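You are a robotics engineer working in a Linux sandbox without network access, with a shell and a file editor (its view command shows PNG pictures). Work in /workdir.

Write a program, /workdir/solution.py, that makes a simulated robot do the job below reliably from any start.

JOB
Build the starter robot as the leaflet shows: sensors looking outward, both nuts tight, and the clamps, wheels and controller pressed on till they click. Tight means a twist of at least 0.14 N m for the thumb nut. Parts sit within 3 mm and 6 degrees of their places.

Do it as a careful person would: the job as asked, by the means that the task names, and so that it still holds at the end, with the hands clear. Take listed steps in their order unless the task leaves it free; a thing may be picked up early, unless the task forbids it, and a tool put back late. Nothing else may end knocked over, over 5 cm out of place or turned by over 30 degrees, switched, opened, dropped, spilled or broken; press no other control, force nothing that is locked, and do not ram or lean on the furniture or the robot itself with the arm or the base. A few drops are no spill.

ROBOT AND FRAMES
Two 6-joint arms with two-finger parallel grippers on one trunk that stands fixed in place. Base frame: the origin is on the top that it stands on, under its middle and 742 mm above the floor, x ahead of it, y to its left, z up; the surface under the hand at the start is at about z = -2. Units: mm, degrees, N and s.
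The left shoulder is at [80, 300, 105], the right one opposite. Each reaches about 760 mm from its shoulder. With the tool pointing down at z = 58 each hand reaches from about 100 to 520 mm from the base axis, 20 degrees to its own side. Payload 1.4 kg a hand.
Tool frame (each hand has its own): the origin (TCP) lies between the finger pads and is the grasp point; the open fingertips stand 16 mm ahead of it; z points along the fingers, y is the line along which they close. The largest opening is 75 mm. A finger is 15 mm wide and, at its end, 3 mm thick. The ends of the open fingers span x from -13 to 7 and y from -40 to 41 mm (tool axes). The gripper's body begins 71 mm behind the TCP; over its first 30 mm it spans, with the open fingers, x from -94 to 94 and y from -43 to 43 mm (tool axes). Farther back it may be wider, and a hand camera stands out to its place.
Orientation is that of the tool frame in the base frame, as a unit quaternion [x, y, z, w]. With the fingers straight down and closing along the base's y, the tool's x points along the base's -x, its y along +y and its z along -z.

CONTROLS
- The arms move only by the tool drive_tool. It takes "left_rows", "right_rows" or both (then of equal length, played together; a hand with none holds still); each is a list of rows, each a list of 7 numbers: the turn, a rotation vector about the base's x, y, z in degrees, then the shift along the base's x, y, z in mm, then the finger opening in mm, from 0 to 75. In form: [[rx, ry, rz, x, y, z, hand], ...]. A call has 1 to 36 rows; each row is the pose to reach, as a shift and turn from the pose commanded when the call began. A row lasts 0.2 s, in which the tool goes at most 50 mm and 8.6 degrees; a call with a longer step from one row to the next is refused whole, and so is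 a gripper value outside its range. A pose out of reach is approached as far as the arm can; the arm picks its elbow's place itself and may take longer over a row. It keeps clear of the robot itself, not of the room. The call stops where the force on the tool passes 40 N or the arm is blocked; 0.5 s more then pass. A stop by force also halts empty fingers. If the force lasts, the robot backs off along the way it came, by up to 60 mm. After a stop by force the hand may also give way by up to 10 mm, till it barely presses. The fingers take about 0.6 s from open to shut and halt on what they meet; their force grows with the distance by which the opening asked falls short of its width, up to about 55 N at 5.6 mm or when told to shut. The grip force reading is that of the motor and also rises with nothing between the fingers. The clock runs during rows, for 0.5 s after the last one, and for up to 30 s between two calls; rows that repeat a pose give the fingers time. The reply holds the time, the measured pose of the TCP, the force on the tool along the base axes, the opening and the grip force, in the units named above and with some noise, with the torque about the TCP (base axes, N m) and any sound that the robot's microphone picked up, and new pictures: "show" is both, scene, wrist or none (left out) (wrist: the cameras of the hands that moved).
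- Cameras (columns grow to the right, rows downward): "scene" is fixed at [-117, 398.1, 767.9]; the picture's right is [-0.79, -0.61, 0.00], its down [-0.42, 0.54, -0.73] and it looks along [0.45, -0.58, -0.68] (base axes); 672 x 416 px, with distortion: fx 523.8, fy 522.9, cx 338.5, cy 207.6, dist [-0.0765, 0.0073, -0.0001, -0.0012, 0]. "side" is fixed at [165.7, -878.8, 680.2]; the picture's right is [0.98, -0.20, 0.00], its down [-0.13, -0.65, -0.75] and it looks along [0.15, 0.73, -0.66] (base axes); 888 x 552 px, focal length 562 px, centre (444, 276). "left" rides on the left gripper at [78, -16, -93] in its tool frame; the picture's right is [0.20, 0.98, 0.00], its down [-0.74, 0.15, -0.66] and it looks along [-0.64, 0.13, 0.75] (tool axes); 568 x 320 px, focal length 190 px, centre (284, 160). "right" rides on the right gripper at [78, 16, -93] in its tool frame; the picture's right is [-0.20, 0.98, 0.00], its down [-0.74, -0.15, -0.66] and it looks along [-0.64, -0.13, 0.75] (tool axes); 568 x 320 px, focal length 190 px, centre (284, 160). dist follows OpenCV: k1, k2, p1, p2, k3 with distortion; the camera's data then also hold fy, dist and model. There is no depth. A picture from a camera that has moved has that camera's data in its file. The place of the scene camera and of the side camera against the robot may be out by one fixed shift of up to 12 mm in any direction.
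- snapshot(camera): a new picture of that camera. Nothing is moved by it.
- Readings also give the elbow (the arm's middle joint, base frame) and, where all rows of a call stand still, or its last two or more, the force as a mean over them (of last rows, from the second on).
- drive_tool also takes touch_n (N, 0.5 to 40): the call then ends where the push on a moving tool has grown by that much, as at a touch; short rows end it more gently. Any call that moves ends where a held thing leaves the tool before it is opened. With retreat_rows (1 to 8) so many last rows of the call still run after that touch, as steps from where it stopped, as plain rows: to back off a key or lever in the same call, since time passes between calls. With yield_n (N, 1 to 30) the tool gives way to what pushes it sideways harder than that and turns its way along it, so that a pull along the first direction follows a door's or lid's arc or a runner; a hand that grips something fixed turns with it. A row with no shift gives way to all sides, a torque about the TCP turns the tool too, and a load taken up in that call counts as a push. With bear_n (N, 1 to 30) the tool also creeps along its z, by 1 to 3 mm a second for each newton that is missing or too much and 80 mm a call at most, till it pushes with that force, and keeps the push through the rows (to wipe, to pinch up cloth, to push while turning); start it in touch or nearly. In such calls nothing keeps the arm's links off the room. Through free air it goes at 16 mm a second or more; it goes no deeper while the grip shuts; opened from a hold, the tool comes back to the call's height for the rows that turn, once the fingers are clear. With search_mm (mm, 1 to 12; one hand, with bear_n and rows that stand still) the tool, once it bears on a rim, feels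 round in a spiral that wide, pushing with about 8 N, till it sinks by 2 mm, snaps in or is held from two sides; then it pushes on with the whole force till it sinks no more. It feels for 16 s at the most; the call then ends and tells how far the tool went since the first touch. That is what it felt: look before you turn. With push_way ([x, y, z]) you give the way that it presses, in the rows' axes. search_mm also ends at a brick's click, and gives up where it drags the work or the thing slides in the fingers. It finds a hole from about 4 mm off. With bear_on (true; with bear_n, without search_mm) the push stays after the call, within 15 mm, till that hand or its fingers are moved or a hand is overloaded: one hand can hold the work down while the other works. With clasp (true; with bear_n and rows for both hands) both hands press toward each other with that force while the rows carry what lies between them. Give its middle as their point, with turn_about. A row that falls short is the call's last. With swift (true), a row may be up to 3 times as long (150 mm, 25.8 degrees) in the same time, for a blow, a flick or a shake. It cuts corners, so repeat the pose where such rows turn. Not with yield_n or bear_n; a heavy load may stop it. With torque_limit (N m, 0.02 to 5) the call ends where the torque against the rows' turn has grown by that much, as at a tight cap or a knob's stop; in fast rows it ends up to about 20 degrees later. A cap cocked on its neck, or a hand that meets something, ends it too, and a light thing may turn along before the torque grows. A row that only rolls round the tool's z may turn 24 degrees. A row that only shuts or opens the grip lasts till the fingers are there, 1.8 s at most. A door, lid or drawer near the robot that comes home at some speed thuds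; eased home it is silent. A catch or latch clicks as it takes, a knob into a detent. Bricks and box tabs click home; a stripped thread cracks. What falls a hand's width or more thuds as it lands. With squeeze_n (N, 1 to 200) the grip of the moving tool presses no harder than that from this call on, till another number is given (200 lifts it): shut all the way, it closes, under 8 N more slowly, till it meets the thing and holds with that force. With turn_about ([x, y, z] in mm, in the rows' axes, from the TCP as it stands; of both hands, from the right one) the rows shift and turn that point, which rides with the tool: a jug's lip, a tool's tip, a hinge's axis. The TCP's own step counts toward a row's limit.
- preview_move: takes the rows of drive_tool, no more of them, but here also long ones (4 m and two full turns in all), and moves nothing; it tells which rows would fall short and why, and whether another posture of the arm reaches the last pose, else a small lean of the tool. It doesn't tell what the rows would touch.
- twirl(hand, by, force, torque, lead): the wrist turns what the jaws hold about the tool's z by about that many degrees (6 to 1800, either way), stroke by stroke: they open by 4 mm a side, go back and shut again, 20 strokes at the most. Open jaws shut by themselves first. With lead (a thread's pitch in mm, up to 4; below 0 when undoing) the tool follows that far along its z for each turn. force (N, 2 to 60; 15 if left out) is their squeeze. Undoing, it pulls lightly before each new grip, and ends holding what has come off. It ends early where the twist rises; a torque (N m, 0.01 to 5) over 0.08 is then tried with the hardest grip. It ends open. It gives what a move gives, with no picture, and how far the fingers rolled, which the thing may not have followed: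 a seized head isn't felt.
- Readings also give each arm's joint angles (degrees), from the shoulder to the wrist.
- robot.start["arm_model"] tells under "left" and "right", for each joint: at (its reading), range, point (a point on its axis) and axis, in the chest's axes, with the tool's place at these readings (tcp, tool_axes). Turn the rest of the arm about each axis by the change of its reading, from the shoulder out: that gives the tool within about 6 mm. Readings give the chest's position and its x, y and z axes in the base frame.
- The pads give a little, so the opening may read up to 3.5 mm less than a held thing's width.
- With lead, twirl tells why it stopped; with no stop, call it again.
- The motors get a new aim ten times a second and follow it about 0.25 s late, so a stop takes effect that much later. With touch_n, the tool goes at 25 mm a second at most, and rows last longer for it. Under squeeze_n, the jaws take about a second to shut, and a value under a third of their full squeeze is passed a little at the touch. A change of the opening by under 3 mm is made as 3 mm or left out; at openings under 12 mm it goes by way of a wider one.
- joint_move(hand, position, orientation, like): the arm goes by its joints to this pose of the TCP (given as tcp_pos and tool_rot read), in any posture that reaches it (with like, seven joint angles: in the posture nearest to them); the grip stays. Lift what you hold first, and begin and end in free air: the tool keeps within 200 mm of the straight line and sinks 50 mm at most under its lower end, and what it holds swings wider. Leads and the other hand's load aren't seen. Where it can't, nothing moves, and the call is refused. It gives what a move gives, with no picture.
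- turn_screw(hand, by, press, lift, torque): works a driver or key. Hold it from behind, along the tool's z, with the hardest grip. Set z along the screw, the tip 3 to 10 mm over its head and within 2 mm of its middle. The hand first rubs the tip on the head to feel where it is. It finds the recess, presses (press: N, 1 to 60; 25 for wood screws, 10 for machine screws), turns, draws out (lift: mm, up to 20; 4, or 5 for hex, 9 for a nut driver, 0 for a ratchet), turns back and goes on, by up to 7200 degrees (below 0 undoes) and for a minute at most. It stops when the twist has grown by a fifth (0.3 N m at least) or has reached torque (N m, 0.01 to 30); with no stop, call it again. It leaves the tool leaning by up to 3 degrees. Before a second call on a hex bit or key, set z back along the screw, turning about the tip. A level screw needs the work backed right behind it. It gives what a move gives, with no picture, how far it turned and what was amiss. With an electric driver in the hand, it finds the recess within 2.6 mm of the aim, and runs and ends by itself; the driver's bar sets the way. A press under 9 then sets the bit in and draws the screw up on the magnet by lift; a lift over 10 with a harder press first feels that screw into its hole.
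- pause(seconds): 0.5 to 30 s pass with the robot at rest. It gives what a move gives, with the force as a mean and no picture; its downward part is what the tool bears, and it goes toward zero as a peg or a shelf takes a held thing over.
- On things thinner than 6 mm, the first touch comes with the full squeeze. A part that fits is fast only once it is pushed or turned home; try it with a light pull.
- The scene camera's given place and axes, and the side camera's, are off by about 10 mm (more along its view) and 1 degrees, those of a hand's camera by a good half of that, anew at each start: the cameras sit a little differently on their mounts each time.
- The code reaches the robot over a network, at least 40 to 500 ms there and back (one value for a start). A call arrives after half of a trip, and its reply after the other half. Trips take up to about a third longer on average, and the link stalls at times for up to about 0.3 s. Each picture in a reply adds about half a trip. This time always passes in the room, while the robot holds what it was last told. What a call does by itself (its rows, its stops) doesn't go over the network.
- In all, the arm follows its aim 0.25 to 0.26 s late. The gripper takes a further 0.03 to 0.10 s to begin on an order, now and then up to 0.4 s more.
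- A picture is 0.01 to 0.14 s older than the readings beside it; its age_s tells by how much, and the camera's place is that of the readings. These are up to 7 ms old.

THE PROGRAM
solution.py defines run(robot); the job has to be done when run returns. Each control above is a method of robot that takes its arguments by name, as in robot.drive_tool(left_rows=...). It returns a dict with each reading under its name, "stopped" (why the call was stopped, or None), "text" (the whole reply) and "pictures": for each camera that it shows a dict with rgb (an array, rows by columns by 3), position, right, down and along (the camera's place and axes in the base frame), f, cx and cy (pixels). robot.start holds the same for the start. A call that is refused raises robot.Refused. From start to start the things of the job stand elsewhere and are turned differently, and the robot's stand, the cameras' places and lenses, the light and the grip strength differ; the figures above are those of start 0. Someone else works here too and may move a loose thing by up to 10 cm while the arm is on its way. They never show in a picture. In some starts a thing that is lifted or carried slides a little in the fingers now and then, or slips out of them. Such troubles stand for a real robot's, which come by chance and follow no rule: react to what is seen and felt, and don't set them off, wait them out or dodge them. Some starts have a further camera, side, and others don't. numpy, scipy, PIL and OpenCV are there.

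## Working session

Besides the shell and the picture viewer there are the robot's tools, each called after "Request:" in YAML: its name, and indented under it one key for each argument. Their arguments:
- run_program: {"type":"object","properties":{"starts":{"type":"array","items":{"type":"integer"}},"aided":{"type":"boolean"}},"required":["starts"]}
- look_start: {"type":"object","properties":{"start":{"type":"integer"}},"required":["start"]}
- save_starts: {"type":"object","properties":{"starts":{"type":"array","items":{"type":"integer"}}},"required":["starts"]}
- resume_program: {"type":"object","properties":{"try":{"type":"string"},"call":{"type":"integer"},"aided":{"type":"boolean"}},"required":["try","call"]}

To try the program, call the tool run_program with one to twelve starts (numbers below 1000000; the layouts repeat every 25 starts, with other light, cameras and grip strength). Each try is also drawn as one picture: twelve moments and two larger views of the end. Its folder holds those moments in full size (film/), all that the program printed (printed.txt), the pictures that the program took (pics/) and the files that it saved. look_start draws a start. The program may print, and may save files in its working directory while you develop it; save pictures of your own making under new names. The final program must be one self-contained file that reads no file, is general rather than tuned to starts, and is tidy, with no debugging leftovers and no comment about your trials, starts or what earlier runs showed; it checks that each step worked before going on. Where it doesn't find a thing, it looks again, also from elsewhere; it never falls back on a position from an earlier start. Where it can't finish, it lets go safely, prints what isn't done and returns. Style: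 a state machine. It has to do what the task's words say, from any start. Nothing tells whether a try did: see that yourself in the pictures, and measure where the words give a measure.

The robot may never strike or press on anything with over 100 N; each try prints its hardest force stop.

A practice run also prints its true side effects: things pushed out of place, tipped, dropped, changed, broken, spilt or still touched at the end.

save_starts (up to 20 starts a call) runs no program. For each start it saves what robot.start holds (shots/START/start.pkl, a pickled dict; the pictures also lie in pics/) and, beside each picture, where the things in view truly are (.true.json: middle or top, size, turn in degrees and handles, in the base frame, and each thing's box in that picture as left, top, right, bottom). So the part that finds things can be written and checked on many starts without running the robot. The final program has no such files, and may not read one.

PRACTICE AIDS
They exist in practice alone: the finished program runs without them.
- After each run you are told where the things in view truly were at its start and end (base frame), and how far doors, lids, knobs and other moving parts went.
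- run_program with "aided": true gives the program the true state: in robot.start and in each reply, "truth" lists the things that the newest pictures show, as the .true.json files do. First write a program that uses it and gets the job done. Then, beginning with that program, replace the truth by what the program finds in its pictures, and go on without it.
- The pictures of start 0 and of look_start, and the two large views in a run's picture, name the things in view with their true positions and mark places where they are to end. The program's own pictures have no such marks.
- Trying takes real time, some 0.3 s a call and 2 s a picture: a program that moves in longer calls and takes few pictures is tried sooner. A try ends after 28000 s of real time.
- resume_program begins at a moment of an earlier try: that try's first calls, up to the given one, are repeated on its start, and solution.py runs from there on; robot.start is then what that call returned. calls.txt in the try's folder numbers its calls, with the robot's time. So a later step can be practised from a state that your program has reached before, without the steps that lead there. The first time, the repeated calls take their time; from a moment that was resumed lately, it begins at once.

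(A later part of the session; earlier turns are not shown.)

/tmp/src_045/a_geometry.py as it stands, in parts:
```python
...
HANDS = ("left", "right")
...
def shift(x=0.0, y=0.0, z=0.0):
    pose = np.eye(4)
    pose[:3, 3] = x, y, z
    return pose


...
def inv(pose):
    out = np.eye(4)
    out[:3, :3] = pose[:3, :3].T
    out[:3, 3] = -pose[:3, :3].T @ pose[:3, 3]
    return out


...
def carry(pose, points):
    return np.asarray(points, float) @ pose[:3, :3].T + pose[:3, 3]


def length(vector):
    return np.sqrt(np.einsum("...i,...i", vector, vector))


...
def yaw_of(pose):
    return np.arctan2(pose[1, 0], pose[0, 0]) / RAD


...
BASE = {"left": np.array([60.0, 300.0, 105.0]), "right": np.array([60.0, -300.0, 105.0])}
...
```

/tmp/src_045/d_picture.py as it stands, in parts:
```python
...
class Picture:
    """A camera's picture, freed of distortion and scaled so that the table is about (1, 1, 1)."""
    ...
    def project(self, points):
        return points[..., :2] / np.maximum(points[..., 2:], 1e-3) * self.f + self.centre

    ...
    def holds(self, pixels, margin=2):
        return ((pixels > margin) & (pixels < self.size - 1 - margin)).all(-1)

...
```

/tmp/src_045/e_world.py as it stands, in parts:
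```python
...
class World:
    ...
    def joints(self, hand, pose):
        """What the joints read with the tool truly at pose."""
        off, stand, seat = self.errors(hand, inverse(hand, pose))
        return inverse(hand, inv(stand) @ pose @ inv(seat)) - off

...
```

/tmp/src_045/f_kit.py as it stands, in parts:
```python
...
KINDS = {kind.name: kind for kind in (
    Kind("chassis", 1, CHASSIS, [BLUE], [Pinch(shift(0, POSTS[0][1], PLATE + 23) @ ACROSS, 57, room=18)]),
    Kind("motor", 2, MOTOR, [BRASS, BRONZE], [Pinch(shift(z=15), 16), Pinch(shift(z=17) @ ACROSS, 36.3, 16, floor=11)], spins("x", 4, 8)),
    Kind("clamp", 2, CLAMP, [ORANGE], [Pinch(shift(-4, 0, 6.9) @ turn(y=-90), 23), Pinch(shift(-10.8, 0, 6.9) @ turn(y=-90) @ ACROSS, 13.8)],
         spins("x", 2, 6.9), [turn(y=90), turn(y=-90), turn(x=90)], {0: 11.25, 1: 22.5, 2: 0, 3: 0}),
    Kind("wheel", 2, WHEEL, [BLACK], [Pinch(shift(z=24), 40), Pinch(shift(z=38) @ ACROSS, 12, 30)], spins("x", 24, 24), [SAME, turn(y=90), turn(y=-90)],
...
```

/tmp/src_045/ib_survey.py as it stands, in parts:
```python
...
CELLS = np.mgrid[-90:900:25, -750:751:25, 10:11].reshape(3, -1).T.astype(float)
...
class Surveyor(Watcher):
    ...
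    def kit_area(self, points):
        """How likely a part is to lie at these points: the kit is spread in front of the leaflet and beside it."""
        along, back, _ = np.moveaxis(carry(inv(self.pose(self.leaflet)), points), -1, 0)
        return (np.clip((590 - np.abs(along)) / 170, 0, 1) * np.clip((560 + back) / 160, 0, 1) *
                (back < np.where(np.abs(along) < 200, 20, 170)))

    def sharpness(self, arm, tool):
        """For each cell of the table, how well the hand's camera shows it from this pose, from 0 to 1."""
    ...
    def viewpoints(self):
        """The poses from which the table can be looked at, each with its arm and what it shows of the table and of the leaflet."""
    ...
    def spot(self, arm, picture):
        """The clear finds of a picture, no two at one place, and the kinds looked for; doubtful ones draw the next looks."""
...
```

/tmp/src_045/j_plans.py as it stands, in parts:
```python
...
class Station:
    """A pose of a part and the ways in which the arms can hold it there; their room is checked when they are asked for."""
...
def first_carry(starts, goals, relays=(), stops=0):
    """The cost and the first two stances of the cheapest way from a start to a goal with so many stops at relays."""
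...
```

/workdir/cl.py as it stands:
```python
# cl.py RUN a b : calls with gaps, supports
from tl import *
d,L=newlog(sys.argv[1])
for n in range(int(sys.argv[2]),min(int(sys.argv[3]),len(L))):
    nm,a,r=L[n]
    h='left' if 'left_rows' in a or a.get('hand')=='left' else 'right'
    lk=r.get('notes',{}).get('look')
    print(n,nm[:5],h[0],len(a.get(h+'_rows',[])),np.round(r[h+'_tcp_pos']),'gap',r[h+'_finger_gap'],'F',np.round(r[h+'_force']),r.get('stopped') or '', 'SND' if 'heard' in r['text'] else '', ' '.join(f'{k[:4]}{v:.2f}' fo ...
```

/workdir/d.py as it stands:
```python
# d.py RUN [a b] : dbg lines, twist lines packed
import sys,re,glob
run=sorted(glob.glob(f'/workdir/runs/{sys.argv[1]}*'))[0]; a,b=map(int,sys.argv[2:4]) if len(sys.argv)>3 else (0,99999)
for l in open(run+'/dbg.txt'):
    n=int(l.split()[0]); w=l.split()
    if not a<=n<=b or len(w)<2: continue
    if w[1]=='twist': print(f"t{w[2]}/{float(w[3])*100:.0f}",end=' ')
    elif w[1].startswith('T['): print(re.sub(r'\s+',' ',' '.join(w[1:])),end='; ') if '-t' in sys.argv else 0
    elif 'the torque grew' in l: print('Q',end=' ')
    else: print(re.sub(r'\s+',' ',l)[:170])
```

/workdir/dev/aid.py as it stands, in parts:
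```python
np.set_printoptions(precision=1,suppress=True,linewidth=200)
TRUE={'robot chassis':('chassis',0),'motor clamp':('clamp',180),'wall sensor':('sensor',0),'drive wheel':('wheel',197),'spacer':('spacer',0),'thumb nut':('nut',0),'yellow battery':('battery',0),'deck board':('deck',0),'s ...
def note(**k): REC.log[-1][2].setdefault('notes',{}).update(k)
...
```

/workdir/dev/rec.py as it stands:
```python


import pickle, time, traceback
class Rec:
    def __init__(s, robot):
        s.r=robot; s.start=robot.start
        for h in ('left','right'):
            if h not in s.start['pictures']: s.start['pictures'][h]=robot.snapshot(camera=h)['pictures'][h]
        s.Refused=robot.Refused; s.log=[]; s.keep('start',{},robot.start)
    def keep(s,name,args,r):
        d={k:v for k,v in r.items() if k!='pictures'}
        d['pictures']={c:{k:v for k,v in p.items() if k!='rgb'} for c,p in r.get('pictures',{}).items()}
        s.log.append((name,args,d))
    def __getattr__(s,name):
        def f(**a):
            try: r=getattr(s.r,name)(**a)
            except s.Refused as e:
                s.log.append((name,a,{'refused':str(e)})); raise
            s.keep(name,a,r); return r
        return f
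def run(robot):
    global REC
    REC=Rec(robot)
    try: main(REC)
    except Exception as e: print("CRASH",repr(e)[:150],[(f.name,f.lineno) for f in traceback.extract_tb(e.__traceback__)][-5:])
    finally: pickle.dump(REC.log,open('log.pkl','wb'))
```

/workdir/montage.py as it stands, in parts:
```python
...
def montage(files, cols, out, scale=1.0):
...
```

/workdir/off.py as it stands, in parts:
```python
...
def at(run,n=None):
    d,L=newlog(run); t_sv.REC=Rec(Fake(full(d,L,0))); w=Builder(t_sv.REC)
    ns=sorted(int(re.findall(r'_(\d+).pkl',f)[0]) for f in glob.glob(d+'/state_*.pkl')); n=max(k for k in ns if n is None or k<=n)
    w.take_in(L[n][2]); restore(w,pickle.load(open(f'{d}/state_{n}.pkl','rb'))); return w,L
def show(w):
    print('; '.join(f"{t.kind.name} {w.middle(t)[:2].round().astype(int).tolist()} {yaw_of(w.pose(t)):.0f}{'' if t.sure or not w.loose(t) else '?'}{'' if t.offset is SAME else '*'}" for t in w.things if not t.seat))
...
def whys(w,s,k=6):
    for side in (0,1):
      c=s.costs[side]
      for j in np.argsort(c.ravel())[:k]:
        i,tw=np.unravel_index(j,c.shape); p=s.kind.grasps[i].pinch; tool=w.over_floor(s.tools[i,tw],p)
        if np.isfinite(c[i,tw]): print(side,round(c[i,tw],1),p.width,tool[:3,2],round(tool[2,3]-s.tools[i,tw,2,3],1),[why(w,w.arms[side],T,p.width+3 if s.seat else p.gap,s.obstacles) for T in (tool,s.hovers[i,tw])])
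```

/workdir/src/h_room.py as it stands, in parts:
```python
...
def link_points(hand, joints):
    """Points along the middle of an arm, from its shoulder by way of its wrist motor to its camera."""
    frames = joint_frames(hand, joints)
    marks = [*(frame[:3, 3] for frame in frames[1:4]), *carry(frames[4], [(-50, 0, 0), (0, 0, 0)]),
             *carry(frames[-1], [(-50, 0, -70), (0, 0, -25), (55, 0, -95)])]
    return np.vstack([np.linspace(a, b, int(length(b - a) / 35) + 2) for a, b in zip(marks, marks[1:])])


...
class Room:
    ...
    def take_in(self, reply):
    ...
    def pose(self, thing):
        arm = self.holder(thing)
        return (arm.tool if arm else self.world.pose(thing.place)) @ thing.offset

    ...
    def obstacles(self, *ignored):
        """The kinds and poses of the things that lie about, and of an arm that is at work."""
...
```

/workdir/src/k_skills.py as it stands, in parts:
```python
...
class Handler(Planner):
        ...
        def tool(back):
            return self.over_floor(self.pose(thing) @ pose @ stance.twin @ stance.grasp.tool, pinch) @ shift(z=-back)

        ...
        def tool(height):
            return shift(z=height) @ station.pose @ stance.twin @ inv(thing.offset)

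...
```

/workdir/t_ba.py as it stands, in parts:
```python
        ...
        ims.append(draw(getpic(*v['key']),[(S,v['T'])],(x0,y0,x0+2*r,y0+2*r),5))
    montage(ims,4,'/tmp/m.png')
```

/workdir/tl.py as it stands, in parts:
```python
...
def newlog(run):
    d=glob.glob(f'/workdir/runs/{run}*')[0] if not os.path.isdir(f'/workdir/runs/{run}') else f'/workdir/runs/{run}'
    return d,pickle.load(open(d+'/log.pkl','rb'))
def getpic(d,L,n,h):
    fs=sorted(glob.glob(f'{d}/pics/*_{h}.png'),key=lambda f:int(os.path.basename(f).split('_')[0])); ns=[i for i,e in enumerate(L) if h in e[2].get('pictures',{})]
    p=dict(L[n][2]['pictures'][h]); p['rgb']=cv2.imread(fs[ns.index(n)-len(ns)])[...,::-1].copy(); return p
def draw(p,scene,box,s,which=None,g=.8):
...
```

```bash
cd /workdir && cat > t_tmp.py <<'EOF'
from off import *
w,L=at('045_start23',970); show(w)
p=np.array([[96,-188,5.]]); print('kit',w.kit_area(p),carry(inv(w.pose(w.leaflet)),p))
i=length(CELLS[:,:2]-p[0,:2]).argmin(); print(CELLS[i],w.unseen[i])
vs=w.viewpoints(); print(sorted([(round(v[2][i],2),v[0].hand) for v in vs])[-8:])
s=Station(w,KINDS['nut'],shift(96,-188,w.world.table),w.obstacles()); print(first_carry([s],[s])[0]); whys(w,s,4)
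d,_=newlog('045_start23')
seen=[n for n in range(len(L)) if any(t['name']=='thumb nut' and abs(t['centre'][0]-96)<3 for t in L[n][2].get('truth',[])) and 'look' in L[n][2].get('notes',{})]
out=[]
for n in range(965,1100):
    lk=L[n][2].get('notes',{}).get('look')
    if not lk: continue
    w.take_in(L[n][2]); arm=w.arms[HANDS.index(lk[0])]; sh=w.sharpness(arm,arm.tool)[i]
    if sh>0.3: out.append((n,lk[0],round(sh,2)))
print(out)
EOF
python3 t_tmp.py; cat src/ia_spotting.py
```

```text
leaflet [635, 34] -95; strip [366, -238] 87; chassis [398, 106] 11; controller [246, 41] 143; wheel stand [258, 121] 82; wheel stand [153, -142] -85; deck stand [451, 269] -119
kit [0.9] [[ 268.  -422.3   12.6]]
[  85. -200.   10.] 20102497.54405534
[(np.float64(0.0), 'right'), (np.float64(0.0), 'right'), (np.float64(0.0), 'right'), (np.float64(0.0), 'right'), (np.float64(0.0), 'right'), (np.float64(0.0), 'right'), (np.float64(0.0), 'right'), (np.float64(0.17), 'right')]
0.8858692075055259
0 34.7 22 [-0.2 -0.1 -1. ] 0.0 [(-16.0, []), (-12.9, [])]
0 34.7 22 [-0.2 -0.1 -1. ] 0.0 [(-16.0, []), (-12.9, [])]
0 35.0 22 [-0.  -0.2 -1. ] 0.0 [(-25.6, []), (-16.0, [])]
0 35.0 22 [-0.  -0.2 -1. ] 0.0 [(-25.6, []), (-16.0, [])]
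1 0.3 22 [ 0.1 -0.2 -1. ] 0.0 [(-24.8, []), (-12.9, [])]
1 0.3 22 [ 0.1 -0.2 -1. ] 0.0 [(-24.8, []), (-12.9, [])]
1 0.3 22 [-0.1 -0.1 -1. ] 0.0 [(-27.3, []), (-12.9, [])]
1 0.3 22 [-0.1 -0.1 -1. ] 0.0 [(-27.3, []), (-12.9, [])]
[]
# ------------------------------------------------------------------ spotting parts in a picture

GRID, FARTHEST = 1.5, 340.0


@dataclass(eq=False)
class Find:
    """A part that a picture seems to show: how it rests, its pose in the camera, and how well it fits."""
    kind: Kind
    rest: np.ndarray
    pose: np.ndarray
    fit: float
    support: float = 0.0
    hue: float = 0.0
    shown: float = 0.0
    lead: float = 0.0

    @property
    def score(self):
        return self.support + 0.5 * self.hue + 0.3 * self.fit - 0.08 * (self.rest is not SAME)

    @property
    def middle(self):
        return carry(self.pose, self.kind.solid.middle)


class Overhead:
    """A picture redrawn on a level grid just over the table, in tones against the bare table around."""

    def __init__(self, picture, camera, table, scene, area):
        self.picture, self.camera, self.table, self.scene = picture, camera, table, scene
        steps = np.arange(-FARTHEST - 60, FARTHEST + 60, GRID)
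        self.points = np.dstack(np.meshgrid(steps + camera[0, 3], steps + camera[1, 3], table + 10, indexing="ij"))
        seen = carry(inv(camera), self.points)
        pixels = picture.project(seen)
        self.rays = seen / np.maximum(seen[..., 2:], 1)
        self.area = area(self.points)
        free = picture.holds(pixels) & (length(seen) < FARTHEST + 60) & (self.area > 0.1)
        free[free] = render(scene, self.rays[free], camera[2, :3])[0] < 0
        self.free = ndimage.binary_erosion(free, iterations=2)
        tone = tones(np.maximum(picture.sample(pixels), 0))
        bare = (self.free & (length(tone[..., 1:] - 0.04) < 0.16) & (tone[..., 0] > -1.2)).astype(np.float32)[..., None]
        around = cv2.blur(tone * bare, (71, 71)) / (cv2.blur(bare, (71, 71))[..., None] + 1e-4)
        filled = np.clip(np.where(bare, tone, around) * 100 + 160, 0, 255).astype(np.uint8)
        self.tone = tone - (cv2.medianBlur(filled, 31).astype(np.float32) - 159.5) / 100
        light = self.tone[..., 0]
        detail = cv2.GaussianBlur((light - cv2.GaussianBlur(light, None, 2)) ** 2, None, 1.5)
        hue = length(self.tone[..., 1:])
        self.oddness = (light / np.where(light > 0, 0.12, 0.3)) ** 2 + (hue / 0.09) ** 2 + np.minimum(detail / 0.035 ** 2, 4)
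        self.layers = np.dstack([self.tone, np.minimum(self.oddness, 8), self.free]).reshape(-1, 5).T.astype(np.float32, order="C")

    def gain(self, cells, expected):
        """Up to 1, how much better than the bare table an expected tone explains these cells; light and gloss may alter it."""
        light, red, yellow, oddness, free = self.layers.take(cells[0] * len(self.free) + cells[1], axis=1, mode="clip")
        misfit = (((light - expected[..., 0]) / 0.42) ** 2 +
                  ((red - expected[..., 1]) ** 2 + (yellow - expected[..., 2]) ** 2) / (0.09 + 0.3 * length(expected[..., 1:])) ** 2)
        return np.clip((oddness - 2 - misfit) / 4, -0.5, 1) * free

    def shows(self, point):
        """From 0 to 1, how plainly a part at this point of the camera's frame would be seen."""
        eye, way = self.camera[:3, 3], self.camera[:3, :3] @ point
        x, y = ((eye + way * (self.points[0, 0, 2] - eye[2]) / way[2] - self.points[0, 0])[:2] / GRID).astype(int).clip(8, len(self.free) - 8)
        return self.free[x - 8:x + 8, y - 8:y + 8].all() * np.clip((FARTHEST - length(point)) / 120, 0, 1)

    def clutter(self, points):
        """For each point, the shares of the table round it that don't look bare, and that are shown at all."""
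        near = self.free & (length(self.points - self.camera[:3, 3]) < FARTHEST)
        shares = cv2.blur(np.dstack([near & (self.oddness > 4), near]).astype(np.float32), (17, 17))
        return shares[tuple(((points - self.points[0, 0])[:, :2] / GRID).astype(int).clip(0, len(near) - 1).T)].T

    def seeds(self, kind):
        """The cells round which most has the colours of this kind."""
        odd, likeness = np.nonzero(self.free & (self.oddness > 2)), np.zeros(self.free.shape, np.float32)
        likeness[odd] = np.max([self.gain(odd, tones(np.array(colour))) for colour in kind.colours], 0).clip(0)
        size = kind.solid.radius / GRID
        likeness = cv2.GaussianBlur(likeness, None, size / 3.5)
        peaks = np.argwhere((likeness == cv2.dilate(likeness, np.ones((int(size) + 4,) * 2))) & (likeness > 0.14))
        return sorted(peaks, key=lambda cell: -likeness[tuple(cell)] * self.area[tuple(cell)] ** 2)[:kind.count + 4]

    def template(self, kind, pose, seed, stride, reach):
        """The cells near a seed that a part at this pose in the camera covers, and its tones there."""
        patch = np.clip(seed[:, None] + stride * np.mgrid[-reach:reach + 1, -reach:reach + 1].reshape(2, -1), 0, len(self.free) - 1)
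        owner, _, colour = render([(kind.solid, pose)], self.rays[tuple(patch)], self.camera[2, :3])
        return patch[:, owner == 0], tones(colour[owner == 0]).astype(np.float32)

    def on_table(self, kind, rest, yaw, ray):
        """The pose in the camera of a part that rests on the table with its middle on this ray."""
        level, eye, way = turn(z=yaw) @ rest, self.camera[:3, 3], self.camera[:3, :3] @ ray
        middle = carry(level, kind.solid.middle)
        return inv(self.camera) @ shift(*(eye + way * (self.table + middle[2] - eye[2]) / way[2] - middle)) @ level

    def match(self, kind, rest, yaw, seed):
        """The best place near a seed for a part that rests and is turned like this."""
        stride = max(round(kind.solid.radius / 16), 1)
        cells, expected = self.template(kind, self.on_table(kind, rest, yaw, self.rays[tuple(seed)]), seed, stride, 18)
        moves = np.clip(seed[:, None] + stride * np.mgrid[-5:6, -5:6].reshape(2, -1), 0, len(self.free) - 1) - seed[:, None]
        gains = self.gain(cells[:, None] + moves[..., None], expected).sum(1)
        ray = self.rays[tuple(seed + moves[:, gains.argmax()])]
        return Find(kind, rest, self.on_table(kind, rest, yaw, ray), gains.max() / (len(expected) + 10))

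    def refine(self, find, seed):
        """Fits the edges of a find, and measures how far its hues agree and how much of it is shown."""
        solid = find.kind.solid
        about = restep(shift(*-carry(self.camera, find.middle)) @ self.camera @ find.pose)
        spread = np.array([1.5, 1.5, 7, solid.radius / 9, solid.radius / 9, 3])
        seen = sight(self.picture, [(solid, find.pose), *self.scene], 0, self.camera[2, :3], about * spread ** 2 @ about.T)
        find.pose, find.support = seen.pose, min(seen.support, 1.35 * seen.weakest) * seen.count / (seen.count + 4)
        cells, expected = self.template(find.kind, find.pose, seed, 1, int(1.5 * solid.radius))
        free = self.free[tuple(cells)]
        one, other = (tone[free, 1:] * np.minimum(1.5 * np.exp(tone[free, :1]), 1) for tone in (expected, self.tone[tuple(cells)]))
        find.hue = 1 - 2 * ((one - other) ** 2).sum() / ((one ** 2).sum() + (other ** 2).sum() + 0.02 * len(one) + 1e-6)
        find.shown = free.sum() / (len(free) + 1)
        return find

    def finds(self, kind, rests):
        """The best find at each seed, with its lead over other ways in which the part might lie there."""
        for seed in self.seeds(kind):
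            peaks = []
            for rest in rests:
                ring = [self.match(kind, rest, yaw, seed) for yaw in np.arange(0, kind.period(rest), 15)]
                top = np.argmax([find.fit for find in ring])
                tops = [find for index, find in enumerate(ring) if find.fit >= max(ring[index - 1].fit, ring[index + 1 - len(ring)].fit)]
                if ring[top].fit > 0.12:
                    peaks += {*sorted(tops, key=lambda find: -find.fit)[:3], ring[top - len(ring) // 2]}
            peaks.sort(key=lambda find: -find.fit)
            if max((self.refine(find, seed).support for find in peaks[:2 * len(rests)]), default=0) > 0.15:
                peaks = peaks[:2 * len(rests)] + [self.refine(find, seed) for find in peaks[2 * len(rests):]]
                best, *others = sorted(peaks, key=lambda find: -find.score)
                rivals = [find.score for find in others if kind.turned(inv(best.pose) @ find.pose) > 25]
                best.lead = min(best.score - max(rivals, default=0), 0.3)
                yield best
```

```bash
cd /workdir && cat > t_tmp.py <<'EOF'
from off import *
w,L=at('045_start23',970)
d,_=newlog('045_start23'); out=[]
for n in list(range(3,45))+list(range(965,1206)):
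    lk=L[n][2].get('notes',{}).get('look')
    if not lk: continue
    w.take_in(L[n][2]); arm=w.arms[HANDS.index(lk[0])]; q=carry(inv(arm.camera),(100,-188,w.world.table+8)); pic=w.views[0][2]
    if q[2]>20 and pic.holds(pic.project(q),20) and length(q)<380: out.append((round(length(q)),n,lk[0],pic.project(q).round().astype(int)))
out.sort(key=lambda o:o[0]); print([o[:3] for o in out][:30])
ims=[]
for r,n,h,u in out[:24:4]:
    p=getpic(d,L,n,h); x0=int(np.clip(u[0]-55,0,568-110)); y0=int(np.clip(u[1]-55,0,210))
    im=draw(p,[],(x0,y0,x0+110,y0+110),2.5); cv2.putText(im,f'{n} {r}',(3,14),0,.45,(0,0,255),1); ims.append(im)
montage(ims,3,'/tmp/m.png')
EOF
python3 t_tmp.py
```

```text
[(193, 968, 'left'), (199, 1045, 'left'), (199, 1078, 'left'), (199, 1185, 'left'), (200, 977, 'left'), (200, 1005, 'left'), (200, 1141, 'left'), (200, 1146, 'left'), (201, 1009, 'left'), (201, 1038, 'left'), (201, 1110, 'left'), (201, 1115, 'left'), (202, 1083, 'left'), (206, 28, 'right'), (211, 970, 'right'), (211, 983, 'right'), (211, 1098, 'right'), (212, 1013, 'right'), (212, 1053, 'right'), (212, 1128, 'right'), (212, 1134, 'right'), (212, 1200, 'right'), (213, 995, 'right'), (213, 1189, 'right'), (213, 1190, 'right'), (214, 992, 'right'), (214, 1172, 'right'), (215, 39, 'left'), (215, 1088, 'right'), (215, 1119, 'right')]
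```

View /tmp/m.png

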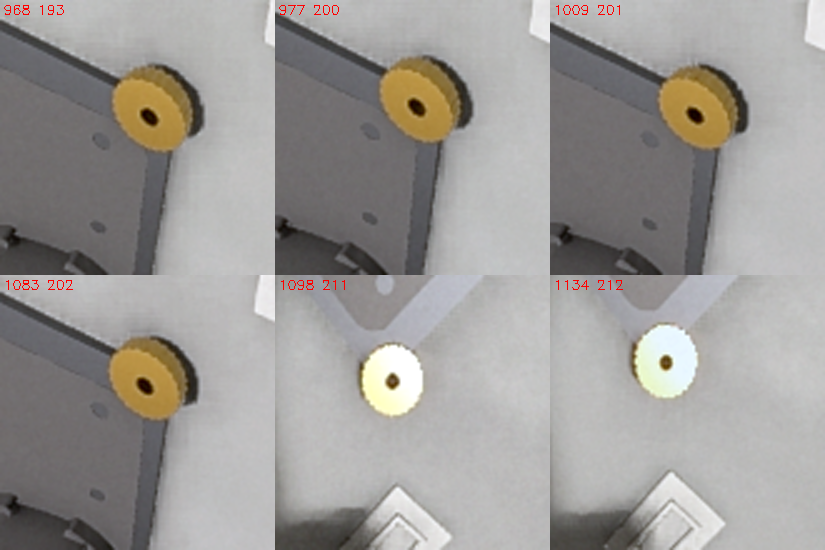

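```bash
cd /workdir && cat > t_tmp.py <<'EOF'
from off import *
import sys
tl.FOOTED=tl.FIXTURES
for run in sys.argv[1:]:
    w,L=at(run,60); d,_=newlog(run); n0=min(int(re.findall(r'_(\d+).pkl',f)[0]) for f in glob.glob(d+'/state_*.pkl')); w,L=at(run,n0); out=[]; k=0
    for n in range(3,n0):
        lk=L[n][2].get('notes',{}).get('look')
        if not lk: continue
        w.take_in(L[n][2]); arm=w.arms[HANDS.index(lk[0])]; pic=Picture(getpic(d,L,n,lk[0]))
        q=carry(inv(arm.camera),np.array([(60,y,0.) for y in (-380,-220,220,380)]))
        if not ((q[:,2]>20)&pic.holds(pic.project(q),0)&(length(q)<380)).any(): continue
        k+=1
        for f in w.spot(arm,pic)[0]:
            p=carry(arm.camera,f.middle)
            if 0<p[0]<120 and 178<abs(p[1])<422: out.append((n,f.kind.name,p[:2].round().tolist(),round(f.support,2)))
    print(run,k,out,flush=True)
EOF
(timeout 550 python3 t_tmp.py 045_start23 045_start1 045_start3 045_start5 045_start10 045_start11 > /tmp/a.txt 2>&1 &  timeout 550 python3 t_tmp.py 045_start12 045_start15 045_start16 045_start17 045_start18 045_start21 > /tmp/b.txt 2>&1; wait); cat /tmp/a.txt /tmp/b.txt | sed 's/np.float64//g' | cut -c1-400
```

```text
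Traceback (most recent call last):
  File "/workdir/t_tmp.py", line 13, in <module>
    for f in w.spot(arm,pic)[0]:
             ~~~~~~^^^^^^^^^
  File "/workdir/src/ib_survey.py", line 137, in spot
    finds = [find for kind in kinds for find in view.finds(kind, kind.rests if kind in self.upset else [SAME])]
                                                ~~~~~~~~~~^^^^^^^^^^^^^^^^^^^^^^^^^^^^^^^^^^^^^^^^^^^^^^^^^^^^
  File "/workdir/t_sv.py", line 14, in finds
    m=carry(s.camera,f.middle); e=min([length(m[:2]-p[:2]) for k,p in KNOWN if k==kind.name],default=999)
                                                                      ^^^^^
NameError: name 'KNOWN' is not defined. Did you mean: 'DOWN'?
Traceback (most recent call last):
  File "/workdir/t_tmp.py", line 13, in <module>
    for f in w.spot(arm,pic)[0]:
             ~~~~~~^^^^^^^^^
  File "/workdir/src/ib_survey.py", line 137, in spot
    finds = [find for kind in kinds for find in view.finds(kind, kind.rests if kind in self.upset else [SAME])]
                                                ~~~~~~~~~~^^^^^^^^^^^^^^^^^^^^^^^^^^^^^^^^^^^^^^^^^^^^^^^^^^^^
  File "/workdir/t_sv.py", line 14, in finds
    m=carry(s.camera,f.middle); e=min([length(m[:2]-p[:2]) for k,p in KNOWN if k==kind.name],default=999)
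                                                                      ^^^^^
NameError: name 'KNOWN' is not defined. Did you mean: 'DOWN'?
```

```bash
cd /workdir && python3 cl.py 045_start17 0 4 | cut -c1-260; python3 d.py 045_start17 0 6 | cut -c1-250; python3 d.py 045_start17 125 186 | grep -v "  in\| in \|release\|set " | cut -c1-150; cat t_tmp2.py
```

```text
0 start r 0 [ 310. -298.  182.] gap 74.9 F [ 0.  0. -0.]   
1 joint r 0 [ 310. -298.  182.] gap 74.9 F [ 0. -0. -0.]   
2 drive r 5 [ 265. -328.  183.] gap 13.7 F [0. 0. 0.]   
3 drive r 10 [ 190. -323.  112.] gap 13.7 F [0. 1. 0.] stopped in row 10 (right hand): the arm was blocked; the commanded pose is now the measured one  
3 > the right forearm leant on something, up to 15 N | stopped in row 10 (right hand): the arm was blocked; the commanded pose is now the measured one 
3 TROUBLE Trouble('the right arm did not arrive') [('orient', 2450), ('leave_leaflet', 1523), ('follow', 1143)] 
125 picked -1.0 [ 0. 0.1 0.1 0.2 -0.2 3.4] 
134 plan clamp 25 left [260.2 -24.7] [410. 318.1] [-45, 34] 
134 TROUBLE Trouble('the right arm cannot get out of the way') [('take', 2490), ('pick', 2002), ('straddle', 1993), ('travel', 1111)] 
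136 plan clamp 32 left [260.2 -24.7] [410. 318.1] [-45, 34] 
136 TROUBLE Trouble('the right arm cannot get out of the way') [('take', 2490), ('pick', 2002), ('straddle', 1993), ('travel', 1111)] 
136 plan clamp 31 left [260.2 -24.7] [410. 318.1] [-45, 34] 
136 TROUBLE Trouble('the right arm cannot get out of the way') [('take', 2490), ('pick', 2002), ('straddle', 1993), ('travel', 1111)] 
136 plan clamp 38 right [260.2 -24.7] [189.9 -4.9] [-45, 22] 
148 picked -1.0 [-0. 0.2 0. 3.7 0. 3.9] 
157 plan clamp 7 left [187.3 -2.9] [220.9 108. ] [0, 0] 
157 TROUBLE Trouble('the right arm cannot get out of the way') [('take', 2490), ('pick', 2002), ('straddle', 1993), ('travel', 1111)] 
159 plan clamp 6 left [187.3 -2.9] [220.9 108. ] [0, 0] 
159 TROUBLE Trouble('the right arm cannot get out of the way') [('take', 2490), ('pick', 2002), ('straddle', 1993), ('travel', 1111)] 
159 plan clamp 16 left [187.3 -2.9] [220.9 108. ] [-11, -11] 
171 picked -0.5 [-0.1 -0.3 -0. 0.2 0.2 0.6] 
171 TROUBLE Trouble('the right arm cannot get out of the way') [('deliver', 2495), ('fit', 2250), ('travel', 1111), ('make_way', 1127)] 
185 plan clamp 16 left [186.2 1.4] [221. 107.9] [11, 11] 
from off import *
import contextlib
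def mw(w,arm,swept):
    def distance(joints): return length(link_points(arm.hand, joints)[:, None] - swept).min()
    print('now',arm.joints.round(),round(distance(arm.joints)),arm.tool[:3,3].round(), why(w,arm,arm.tool,arm.gap))
    for fold in (TUCKED,DRAWN_IN):
      o=[]
      for swing in range(-120,106,15):
        j=folded(swing*INWARD[arm.hand],fold); c=w.clearance(arm,w.world.tool(arm.hand,j),arm.gap,w.obstacles(arm)); r=''
        if distance(j)>150 and c>5:
            try: w.route(arm,j,arm.gap); r='ok'
            except Trouble: r='no'
        o.append(f'{swing}:{distance(j):.0f}/{c:.0f}{r}')
      print(' '.join(o))
if __name__=='__main__':
    w,L=at('043_start4',18); show(w)
    p,a,b=w.plan(w.open_seats())
    arm=a.arm; T=w.pose(p)@a.twin@a.grasp.tool@shift(z=-50)
    ps=w.route(arm,arm.posture(T),30); print(arm.hand,arm.joints.round(),arm.tool[:3,3].round(),ps[-1].round())
    mw(w,w.other(arm),np.vstack([link_points(arm.hand,j) for j in ps]))
```

```bash
cd /workdir && sed -i 's/^tl.FOOTED=tl.FIXTURES/tl.FOOTED=tl.FIXTURES; t_sv.KNOWN=[]/' t_tmp.py; sed -n 8,20p t_sv.py; (timeout 550 python3 t_tmp.py 045_start23 045_start1 045_start3 045_start5 045_start10 045_start11 > /tmp/a.txt 2>&1 &  timeout 550 python3 t_tmp.py 045_start12 045_start15 045_start16 045_start18 045_start21 > /tmp/b.txt 2>&1; wait); cat /tmp/a.txt /tmp/b.txt | grep "^045\|Error" | sed 's/np.float64//g' | cut -c1-400
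cat > t_tmp3.py <<'EOF'
from off import *
w,L=at('045_start17',500); P=w.pose(w.leaflet); print(P[:2,3],yaw_of(P),w.leeway)
for n in (0,2,3):
    w.take_in(L[n][2]); arm=w.arms[1]; lp=carry(inv(P),link_points('right',arm.joints)); print(n,arm.joints.round(),carry(inv(P),arm.tool[:3,3]).round(),'elbow',carry(inv(P),L[n][2]['right_elbow']).round(),lp[:,1].max().round(), 'base',carry(inv(P),BASE['right']).round())
EOF
python3 t_tmp3.py; python3 -c "
import cv2; im=cv2.imread('/workdir/runs/045_start17/pics/000_scene.png'); cv2.imwrite('/tmp/m.png',im)"
```

```text
    Refused=Exception
    def __init__(s,r): s.start=r
OUT=[]
_f=Overhead.finds
def finds(s,kind,rests):
    for f in _f(s,kind,rests):
        m=carry(s.camera,f.middle); e=min([length(m[:2]-p[:2]) for k,p in KNOWN if k==kind.name],default=999)
        OUT.append(dict(run=run,n=N()-1,k=kind.name,m=m,sup=f.support,hue=f.hue,shown=f.shown,e=e,dist=length(f.middle),lead=f.lead)); yield f
Overhead.finds=finds
if __name__=='__main__':
  for run in sys.argv[1:]:
    d,L=newlog(run); REC=Rec(Fake(full(d,L,0))); w=Surveyor(REC); OUT.clear()
    last=min(int(re.findall(r'_(\d+).pkl',f)[0]) for f in glob.glob(d+'/state_*.pkl')); s=pickle.load(open(f'{d}/state_{last}.pkl','rb'))
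045_start23 16 [(13, 'nut', [106.0, -195.0], (0.6)), (19, 'nut', [105.0, -194.0], (0.48)), (23, 'nut', [107.0, -197.0], (0.48)), (25, 'nut', [106.0, -194.0], (0.5)), (26, 'nut', [106.0, -196.0], (0.52)), (27, 'nut', [105.0, -194.0], (0.52)), (39, 'nut', [105.0, -195.0], (0.56)), (42, 'nut', [105.0, -194.0], (0.49))]
045_start1 3 []
045_start3 2 []
045_start5 9 []
045_start10 3 []
045_start11 4 []
045_start12 12 [(14, 'motor', [97.0, 186.0], (0.45)), (15, 'motor', [98.0, 188.0], (0.5)), (25, 'motor', [99.0, 187.0], (0.53))]
045_start15 2 []
045_start16 0 []
045_start18 2 []
045_start21 6 []
[431.7 -30.8] -139.0 0
0 [  1. -21. 110.  61.   0.   0.] [273. 110. 181.] elbow [513. -88. 357.] 128.0 base [457. -41. 110.]
2 [-10. -30. 115.  66.  -5.  -9.] [325. 102. 183.] elbow [ 527. -127.  339.] 121.0 base [457. -41. 110.]
3 [-10. -11. 121.  81.  -0.  -1.] [375.  50. 121.] elbow [477. -66. 369.] 157.0 base [457. -41. 110.]
```

View /tmp/m.png

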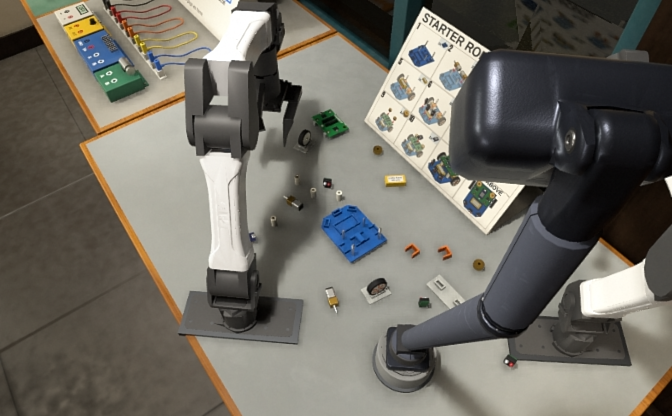

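```bash
cd /workdir && grep -h "fitted sensor" runs/045_start*/dbg.txt | sed 's/T\[.*\] *\(.*\)\/[0-9]* \[/[/' | awk '{$2="";$3="";printf "%s; ", $0}' | sed 's/  */ /g'; echo; python3 d.py 045_start21 395 470 | grep -v release | cut -c1-130 | grep -A12 "plan sensor" | head -16; python3 d.py 045_start18 296 345 | cut -c1-130 | tail -12; python3 cl.py 045_start18 308 315 | cut -c1-110
```

```text
328 True 1.3 0.57 [0 0 1]/2; 354 True 0.6 0.73 [ 1 0 -1]/4; 404 True 0.4 0.69 [ 0 -1 -1]/4; 467 True 0.4 0.51 [ 0 1 -1]/0; 489 True 0.2 0.59 [ 0 0 -1]/2; 534 True 0.4 0.68 [ 1 0 -1]/2; 380 True 0.1 0.73 [ 0 1 -1]/1; 406 True 0.9 0.57 [ 0 1 -1]/1; 454 True -1.1 0.5 [0 1 0]/1; 607 True 1.4 0.58 [-1 0 -1]/1; 651 True 0.2 0.57 [ 0 0 -1]/1; 692 True -1.1 0.66 [ 1 1 -1]/0; 376 True 0.1 0.54 [0 0 0]/2; 453 True -1.2 0.61 [1 1 0]/2; 580 True -0.5 0.56 [-1 1 0]/2; 609 True -1.5 0.61 [1 0 0]/0; 652 True 2.8 0.53 [0 1 3]/1; 356 True 1.3 0.63 [-1 0 -1]/0; 401 True 0.2 0.68 [ 0 0 -1]/2; 479 True -0.7 0.67 [ 0 1 -1]/1; 406 True -0.9 0.77 [ 0 0 -1]/1; 450 False 3.3 0.41 [1 0 2]/2; 463 False 3.7 0.6 [0 0 2]/2; 475 True 2.0 0.41 [-1 0 2]/1; 535 True -0.2 0.47 [ 1 0 -1]/1; 367 True 1.0 0.55 [-1 0 0]/0; 390 True 0.8 0.42 [0 1 2]/1; 416 True 1.4 0.64 [0 0 0]/1; 385 True 0.8 0.42 [0 0 0]/0; 430 True -0.7 0.62 [0 1 0]/1; 472 True 0.3 0.62 [-1 0 0]/0; 343 True -0.8 0.66 [ 1 0 -1]/2; 392 True 0.8 0.49 [ 0 -1 -1]/2; 437 True 0.8 0.71 [-1 0 -1]/3; 478 True 1.9 0.49 [0 0 1]/0; 508 True -1.5 0.46 [0 0 0]/1; 541 True 0.1 0.57 [0 0 0]/1; 
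315 TROUBLE Trouble('something keeps the fingers from the chassis') [('fasten', 2532), ('squeeze_on', 2292), ('straddle', 1998)] 
321 > right hand out of reach, approached as far as the arm can: row 1 (row 1: the arm would meet the robot's body; short by 4.0 m
323 > right hand out of reach, approached as far as the arm can: row 2 (row 2: the arm would meet the robot's body; short by 4.0 m
325 > right hand out of reach, approached as far as the arm can: row 2 (row 2: the arm would meet the robot's body; short by 4.0 m
327 > right hand out of reach, approached as far as the arm can: row 2 (row 2: the arm would meet the robot's body; short by 5.0 m
329 > right hand out of reach, approached as far as the arm can: row 2 (row 2: the arm would meet the robot's body; short by 6.0 m
329 TROUBLE Trouble('something keeps the fingers from the chassis') [('fasten', 2532), ('squeeze_on', 2292), ('straddle', 1998)] 
341 > heard: snap 
341 squeezed 20 53.1 T[129, -137, 19]-126/0 - 
342 release 9.899999999999999 0.2 
343 fitted wheel True 1.1 0.56 T[129, -137, 19]-126/0 - 
343 plan battery 18 left [493.6 203.4] [260. -25.] [-23, -23] 
308 joint r 0 [ 142. -199.   54.] gap 64.2 F [-1.  0.  0.]   
309 drive r 8 [ 143. -198.   53.] gap 64.2 F [-0.  0. -0.]   
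310 joint r 0 [ 143. -198.   53.] gap 64.2 F [1. 0. 0.]   
311 drive r 7 [ 143. -197.   52.] gap 64.2 F [-1. -0.  0.]   
312 joint r 0 [ 143. -197.   52.] gap 64.2 F [ 0.  0. -1.]   
313 drive r 7 [ 143. -197.   52.] gap 64.2 F [ 1. -0.  0.]   
314 joint r 0 [ 143. -197.   52.] gap 64.2 F [-0.  0. -0.]   
```

```bash
cd /workdir && for a in "16 634 652" "18 430 475" "21 378 390" "1 340 354"; do set -- $a; echo == $a; python3 d.py 045_start$1 $2 $3 | grep -v "release\|picked" | cut -c1-125 | tail -11; done; python3 cl.py 045_start21 386 389 | cut -c1-80; python3 cl.py 045_start18 458 462 | cut -c1-80
```

```text
== 16 634 652
645 above [ 0.2 -0.1 -0.1 0.5 0.1 10.7] T[255, 82, 16]4/0 [-1 3 12]/1 
646 in [-0.7 -0. -0.4 0.5 -2.3 4.1] [-0.1 -0.6 1. ] T[255, 82, 16]4/0 [0 1 5]/0 
647 in [-0.7 -0.1 -0.1 0.5 -2.6 3.5] [ 1.1 -1.3 5.3] T[255, 82, 16]4/0 [0 1 5]/0 
649 pushed [-0.7 -0.1 -0.2 0.4 -2.6 1.3] 15 T[255, 82, 16]4/0 [0 1 3]/0 
652 fitted sensor True 2.8 0.53 T[255, 82, 16]4/0 [0 1 3]/1 
652 plan spacer 0 left [263.4 177.5] [287.2 139.9] [0, 0] 
== 18 430 475
443 wiggled [ 0.4 2. -0. 1.2 -1.5 4.8] [ 0.9 -0.1 -0.1] T[125, -137, 19]-127/0 [0 0 2]/3 
444 in [ 0.1 1.2 0.2 -0.5 0.7 4.4] [-2.9 -0.1 6.7] T[126, -137, 19]-127/0 [0 0 2]/2 
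445 > right hand out of reach, approached as far as the arm can: row 2 (row 2: the arm would meet the robot's body; short by 
447 pushed [-0.1 1.7 0.2 -0.8 0.5 4.7] 37 T[126, -137, 19]-127/0 [0 0 2]/2 
450 fitted sensor False 3.3 0.41 T[124, -136, 19]-127/0 [1 0 2]/2 
459 > right hand out of reach, approached as far as the arm can: row 3 (row 3: the arm would meet the robot's body; short by 
463 fitted sensor False 3.7 0.6 T[125, -137, 19]-127/0 [0 0 2]/2 
463 TROUBLE Trouble('the sensor is not fast') [('fasten', 2534)] 
471 > right hand out of reach, approached as far as the arm can: row 3 (row 3: the arm would meet the robot's body; short by 
475 fitted sensor True 2.0 0.41 T[124, -137, 19]-127/0 [-1 0 2]/1 
475 plan sensor 16 right [467.2 62.2] [260. -50.] [-23, -23] 
== 21 378 390
383 above [ 0.2 -0.1 -0.2 0.7 -0.3 8.6] T[324, 67, 23]-145/0 [0 0 9]/1 
384 in [ 0. 0.1 0.1 -0.5 0.4 5.3] [-0.7 -0.3 -0.1] T[324, 67, 23]-145/0 [-1 0 6]/1 
385 in [0.1 0.1 0.3 0.1 0.6 4.5] [0.5 0.1 2.9] T[324, 68, 23]-145/0 [0 1 5]/1 
387 pushed [ 0.4 -0.5 0.6 0.9 0.8 0.3] 15 T[324, 68, 23]-145/0 [0 1 2]/1 
390 fitted sensor True 0.8 0.42 T[324, 68, 23]-145/0 [0 1 2]/1 
390 plan sensor 3 left [103.4 12.7] [297. 108.1] [0, 0] 
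== 1 340 354
344 above [-0. -0. 0.1 -0.7 -0.3 9.5] T[319, -202, 16]152/0 [-1 1 9]/0 
345 in [-0.3 0.3 0.3 -0.5 -0.9 5.4] [0.9 0.4 1.5] T[319, -203, 16]152/0 [0 0 5]/0 
346 in [-0.4 0.3 0.1 -0.6 -0.9 5.2] [0.5 0.2 2.7] T[319, -203, 16]152/0 [0 0 5]/0 
348 pushed [ 0.8 -0.1 0.1 -0.4 -1.2 3.2] 15 T[315, -206, 16]152/0 [0 0 3]/1 
349 wiggled [ 1.1 -0.3 0.2 0.7 -1.9 3.7] [-0.7 0.6 0.5] T[315, -206, 16]152/0 [0 0 3]/2 
351 pushed [ 3.4 -0.9 0.1 -0. -1.2 -0.2] 20 T[307, -214, 16]151/0 [ 1 0 -1]/4 
354 fitted sensor True 0.6 0.73 T[307, -214, 16]151/0 [ 1 0 -1]/4 
354 plan sensor 13 right [ 444. -233.4] [ 210. -100.] [0, 0] 
386 drive l 5 [328. 124.  37.] gap 17.4 F [-1.  2. 11.]   
387 drive l 5 [328. 124.  38.] gap 17.4 F [-2.  0. -1.]   chas0.52 sens0.51 nut0
388 drive l 1 [328. 124.  38.] gap 17.4 F [-0.  1. -1.]   
458 drive r 1 [  92. -155.   38.] gap 17.1 F [-0. -0. -0.]   
459 drive r 5 [  92. -155.   37.] gap 17.1 F [-1. -1. 11.]   
460 joint r 0 [  92. -155.   38.] gap 17.1 F [ 1. -0. -0.]   
461 drive r 1 [  92. -155.   38.] gap 17.1 F [ 0. -1.  4.]   chas0.55
```

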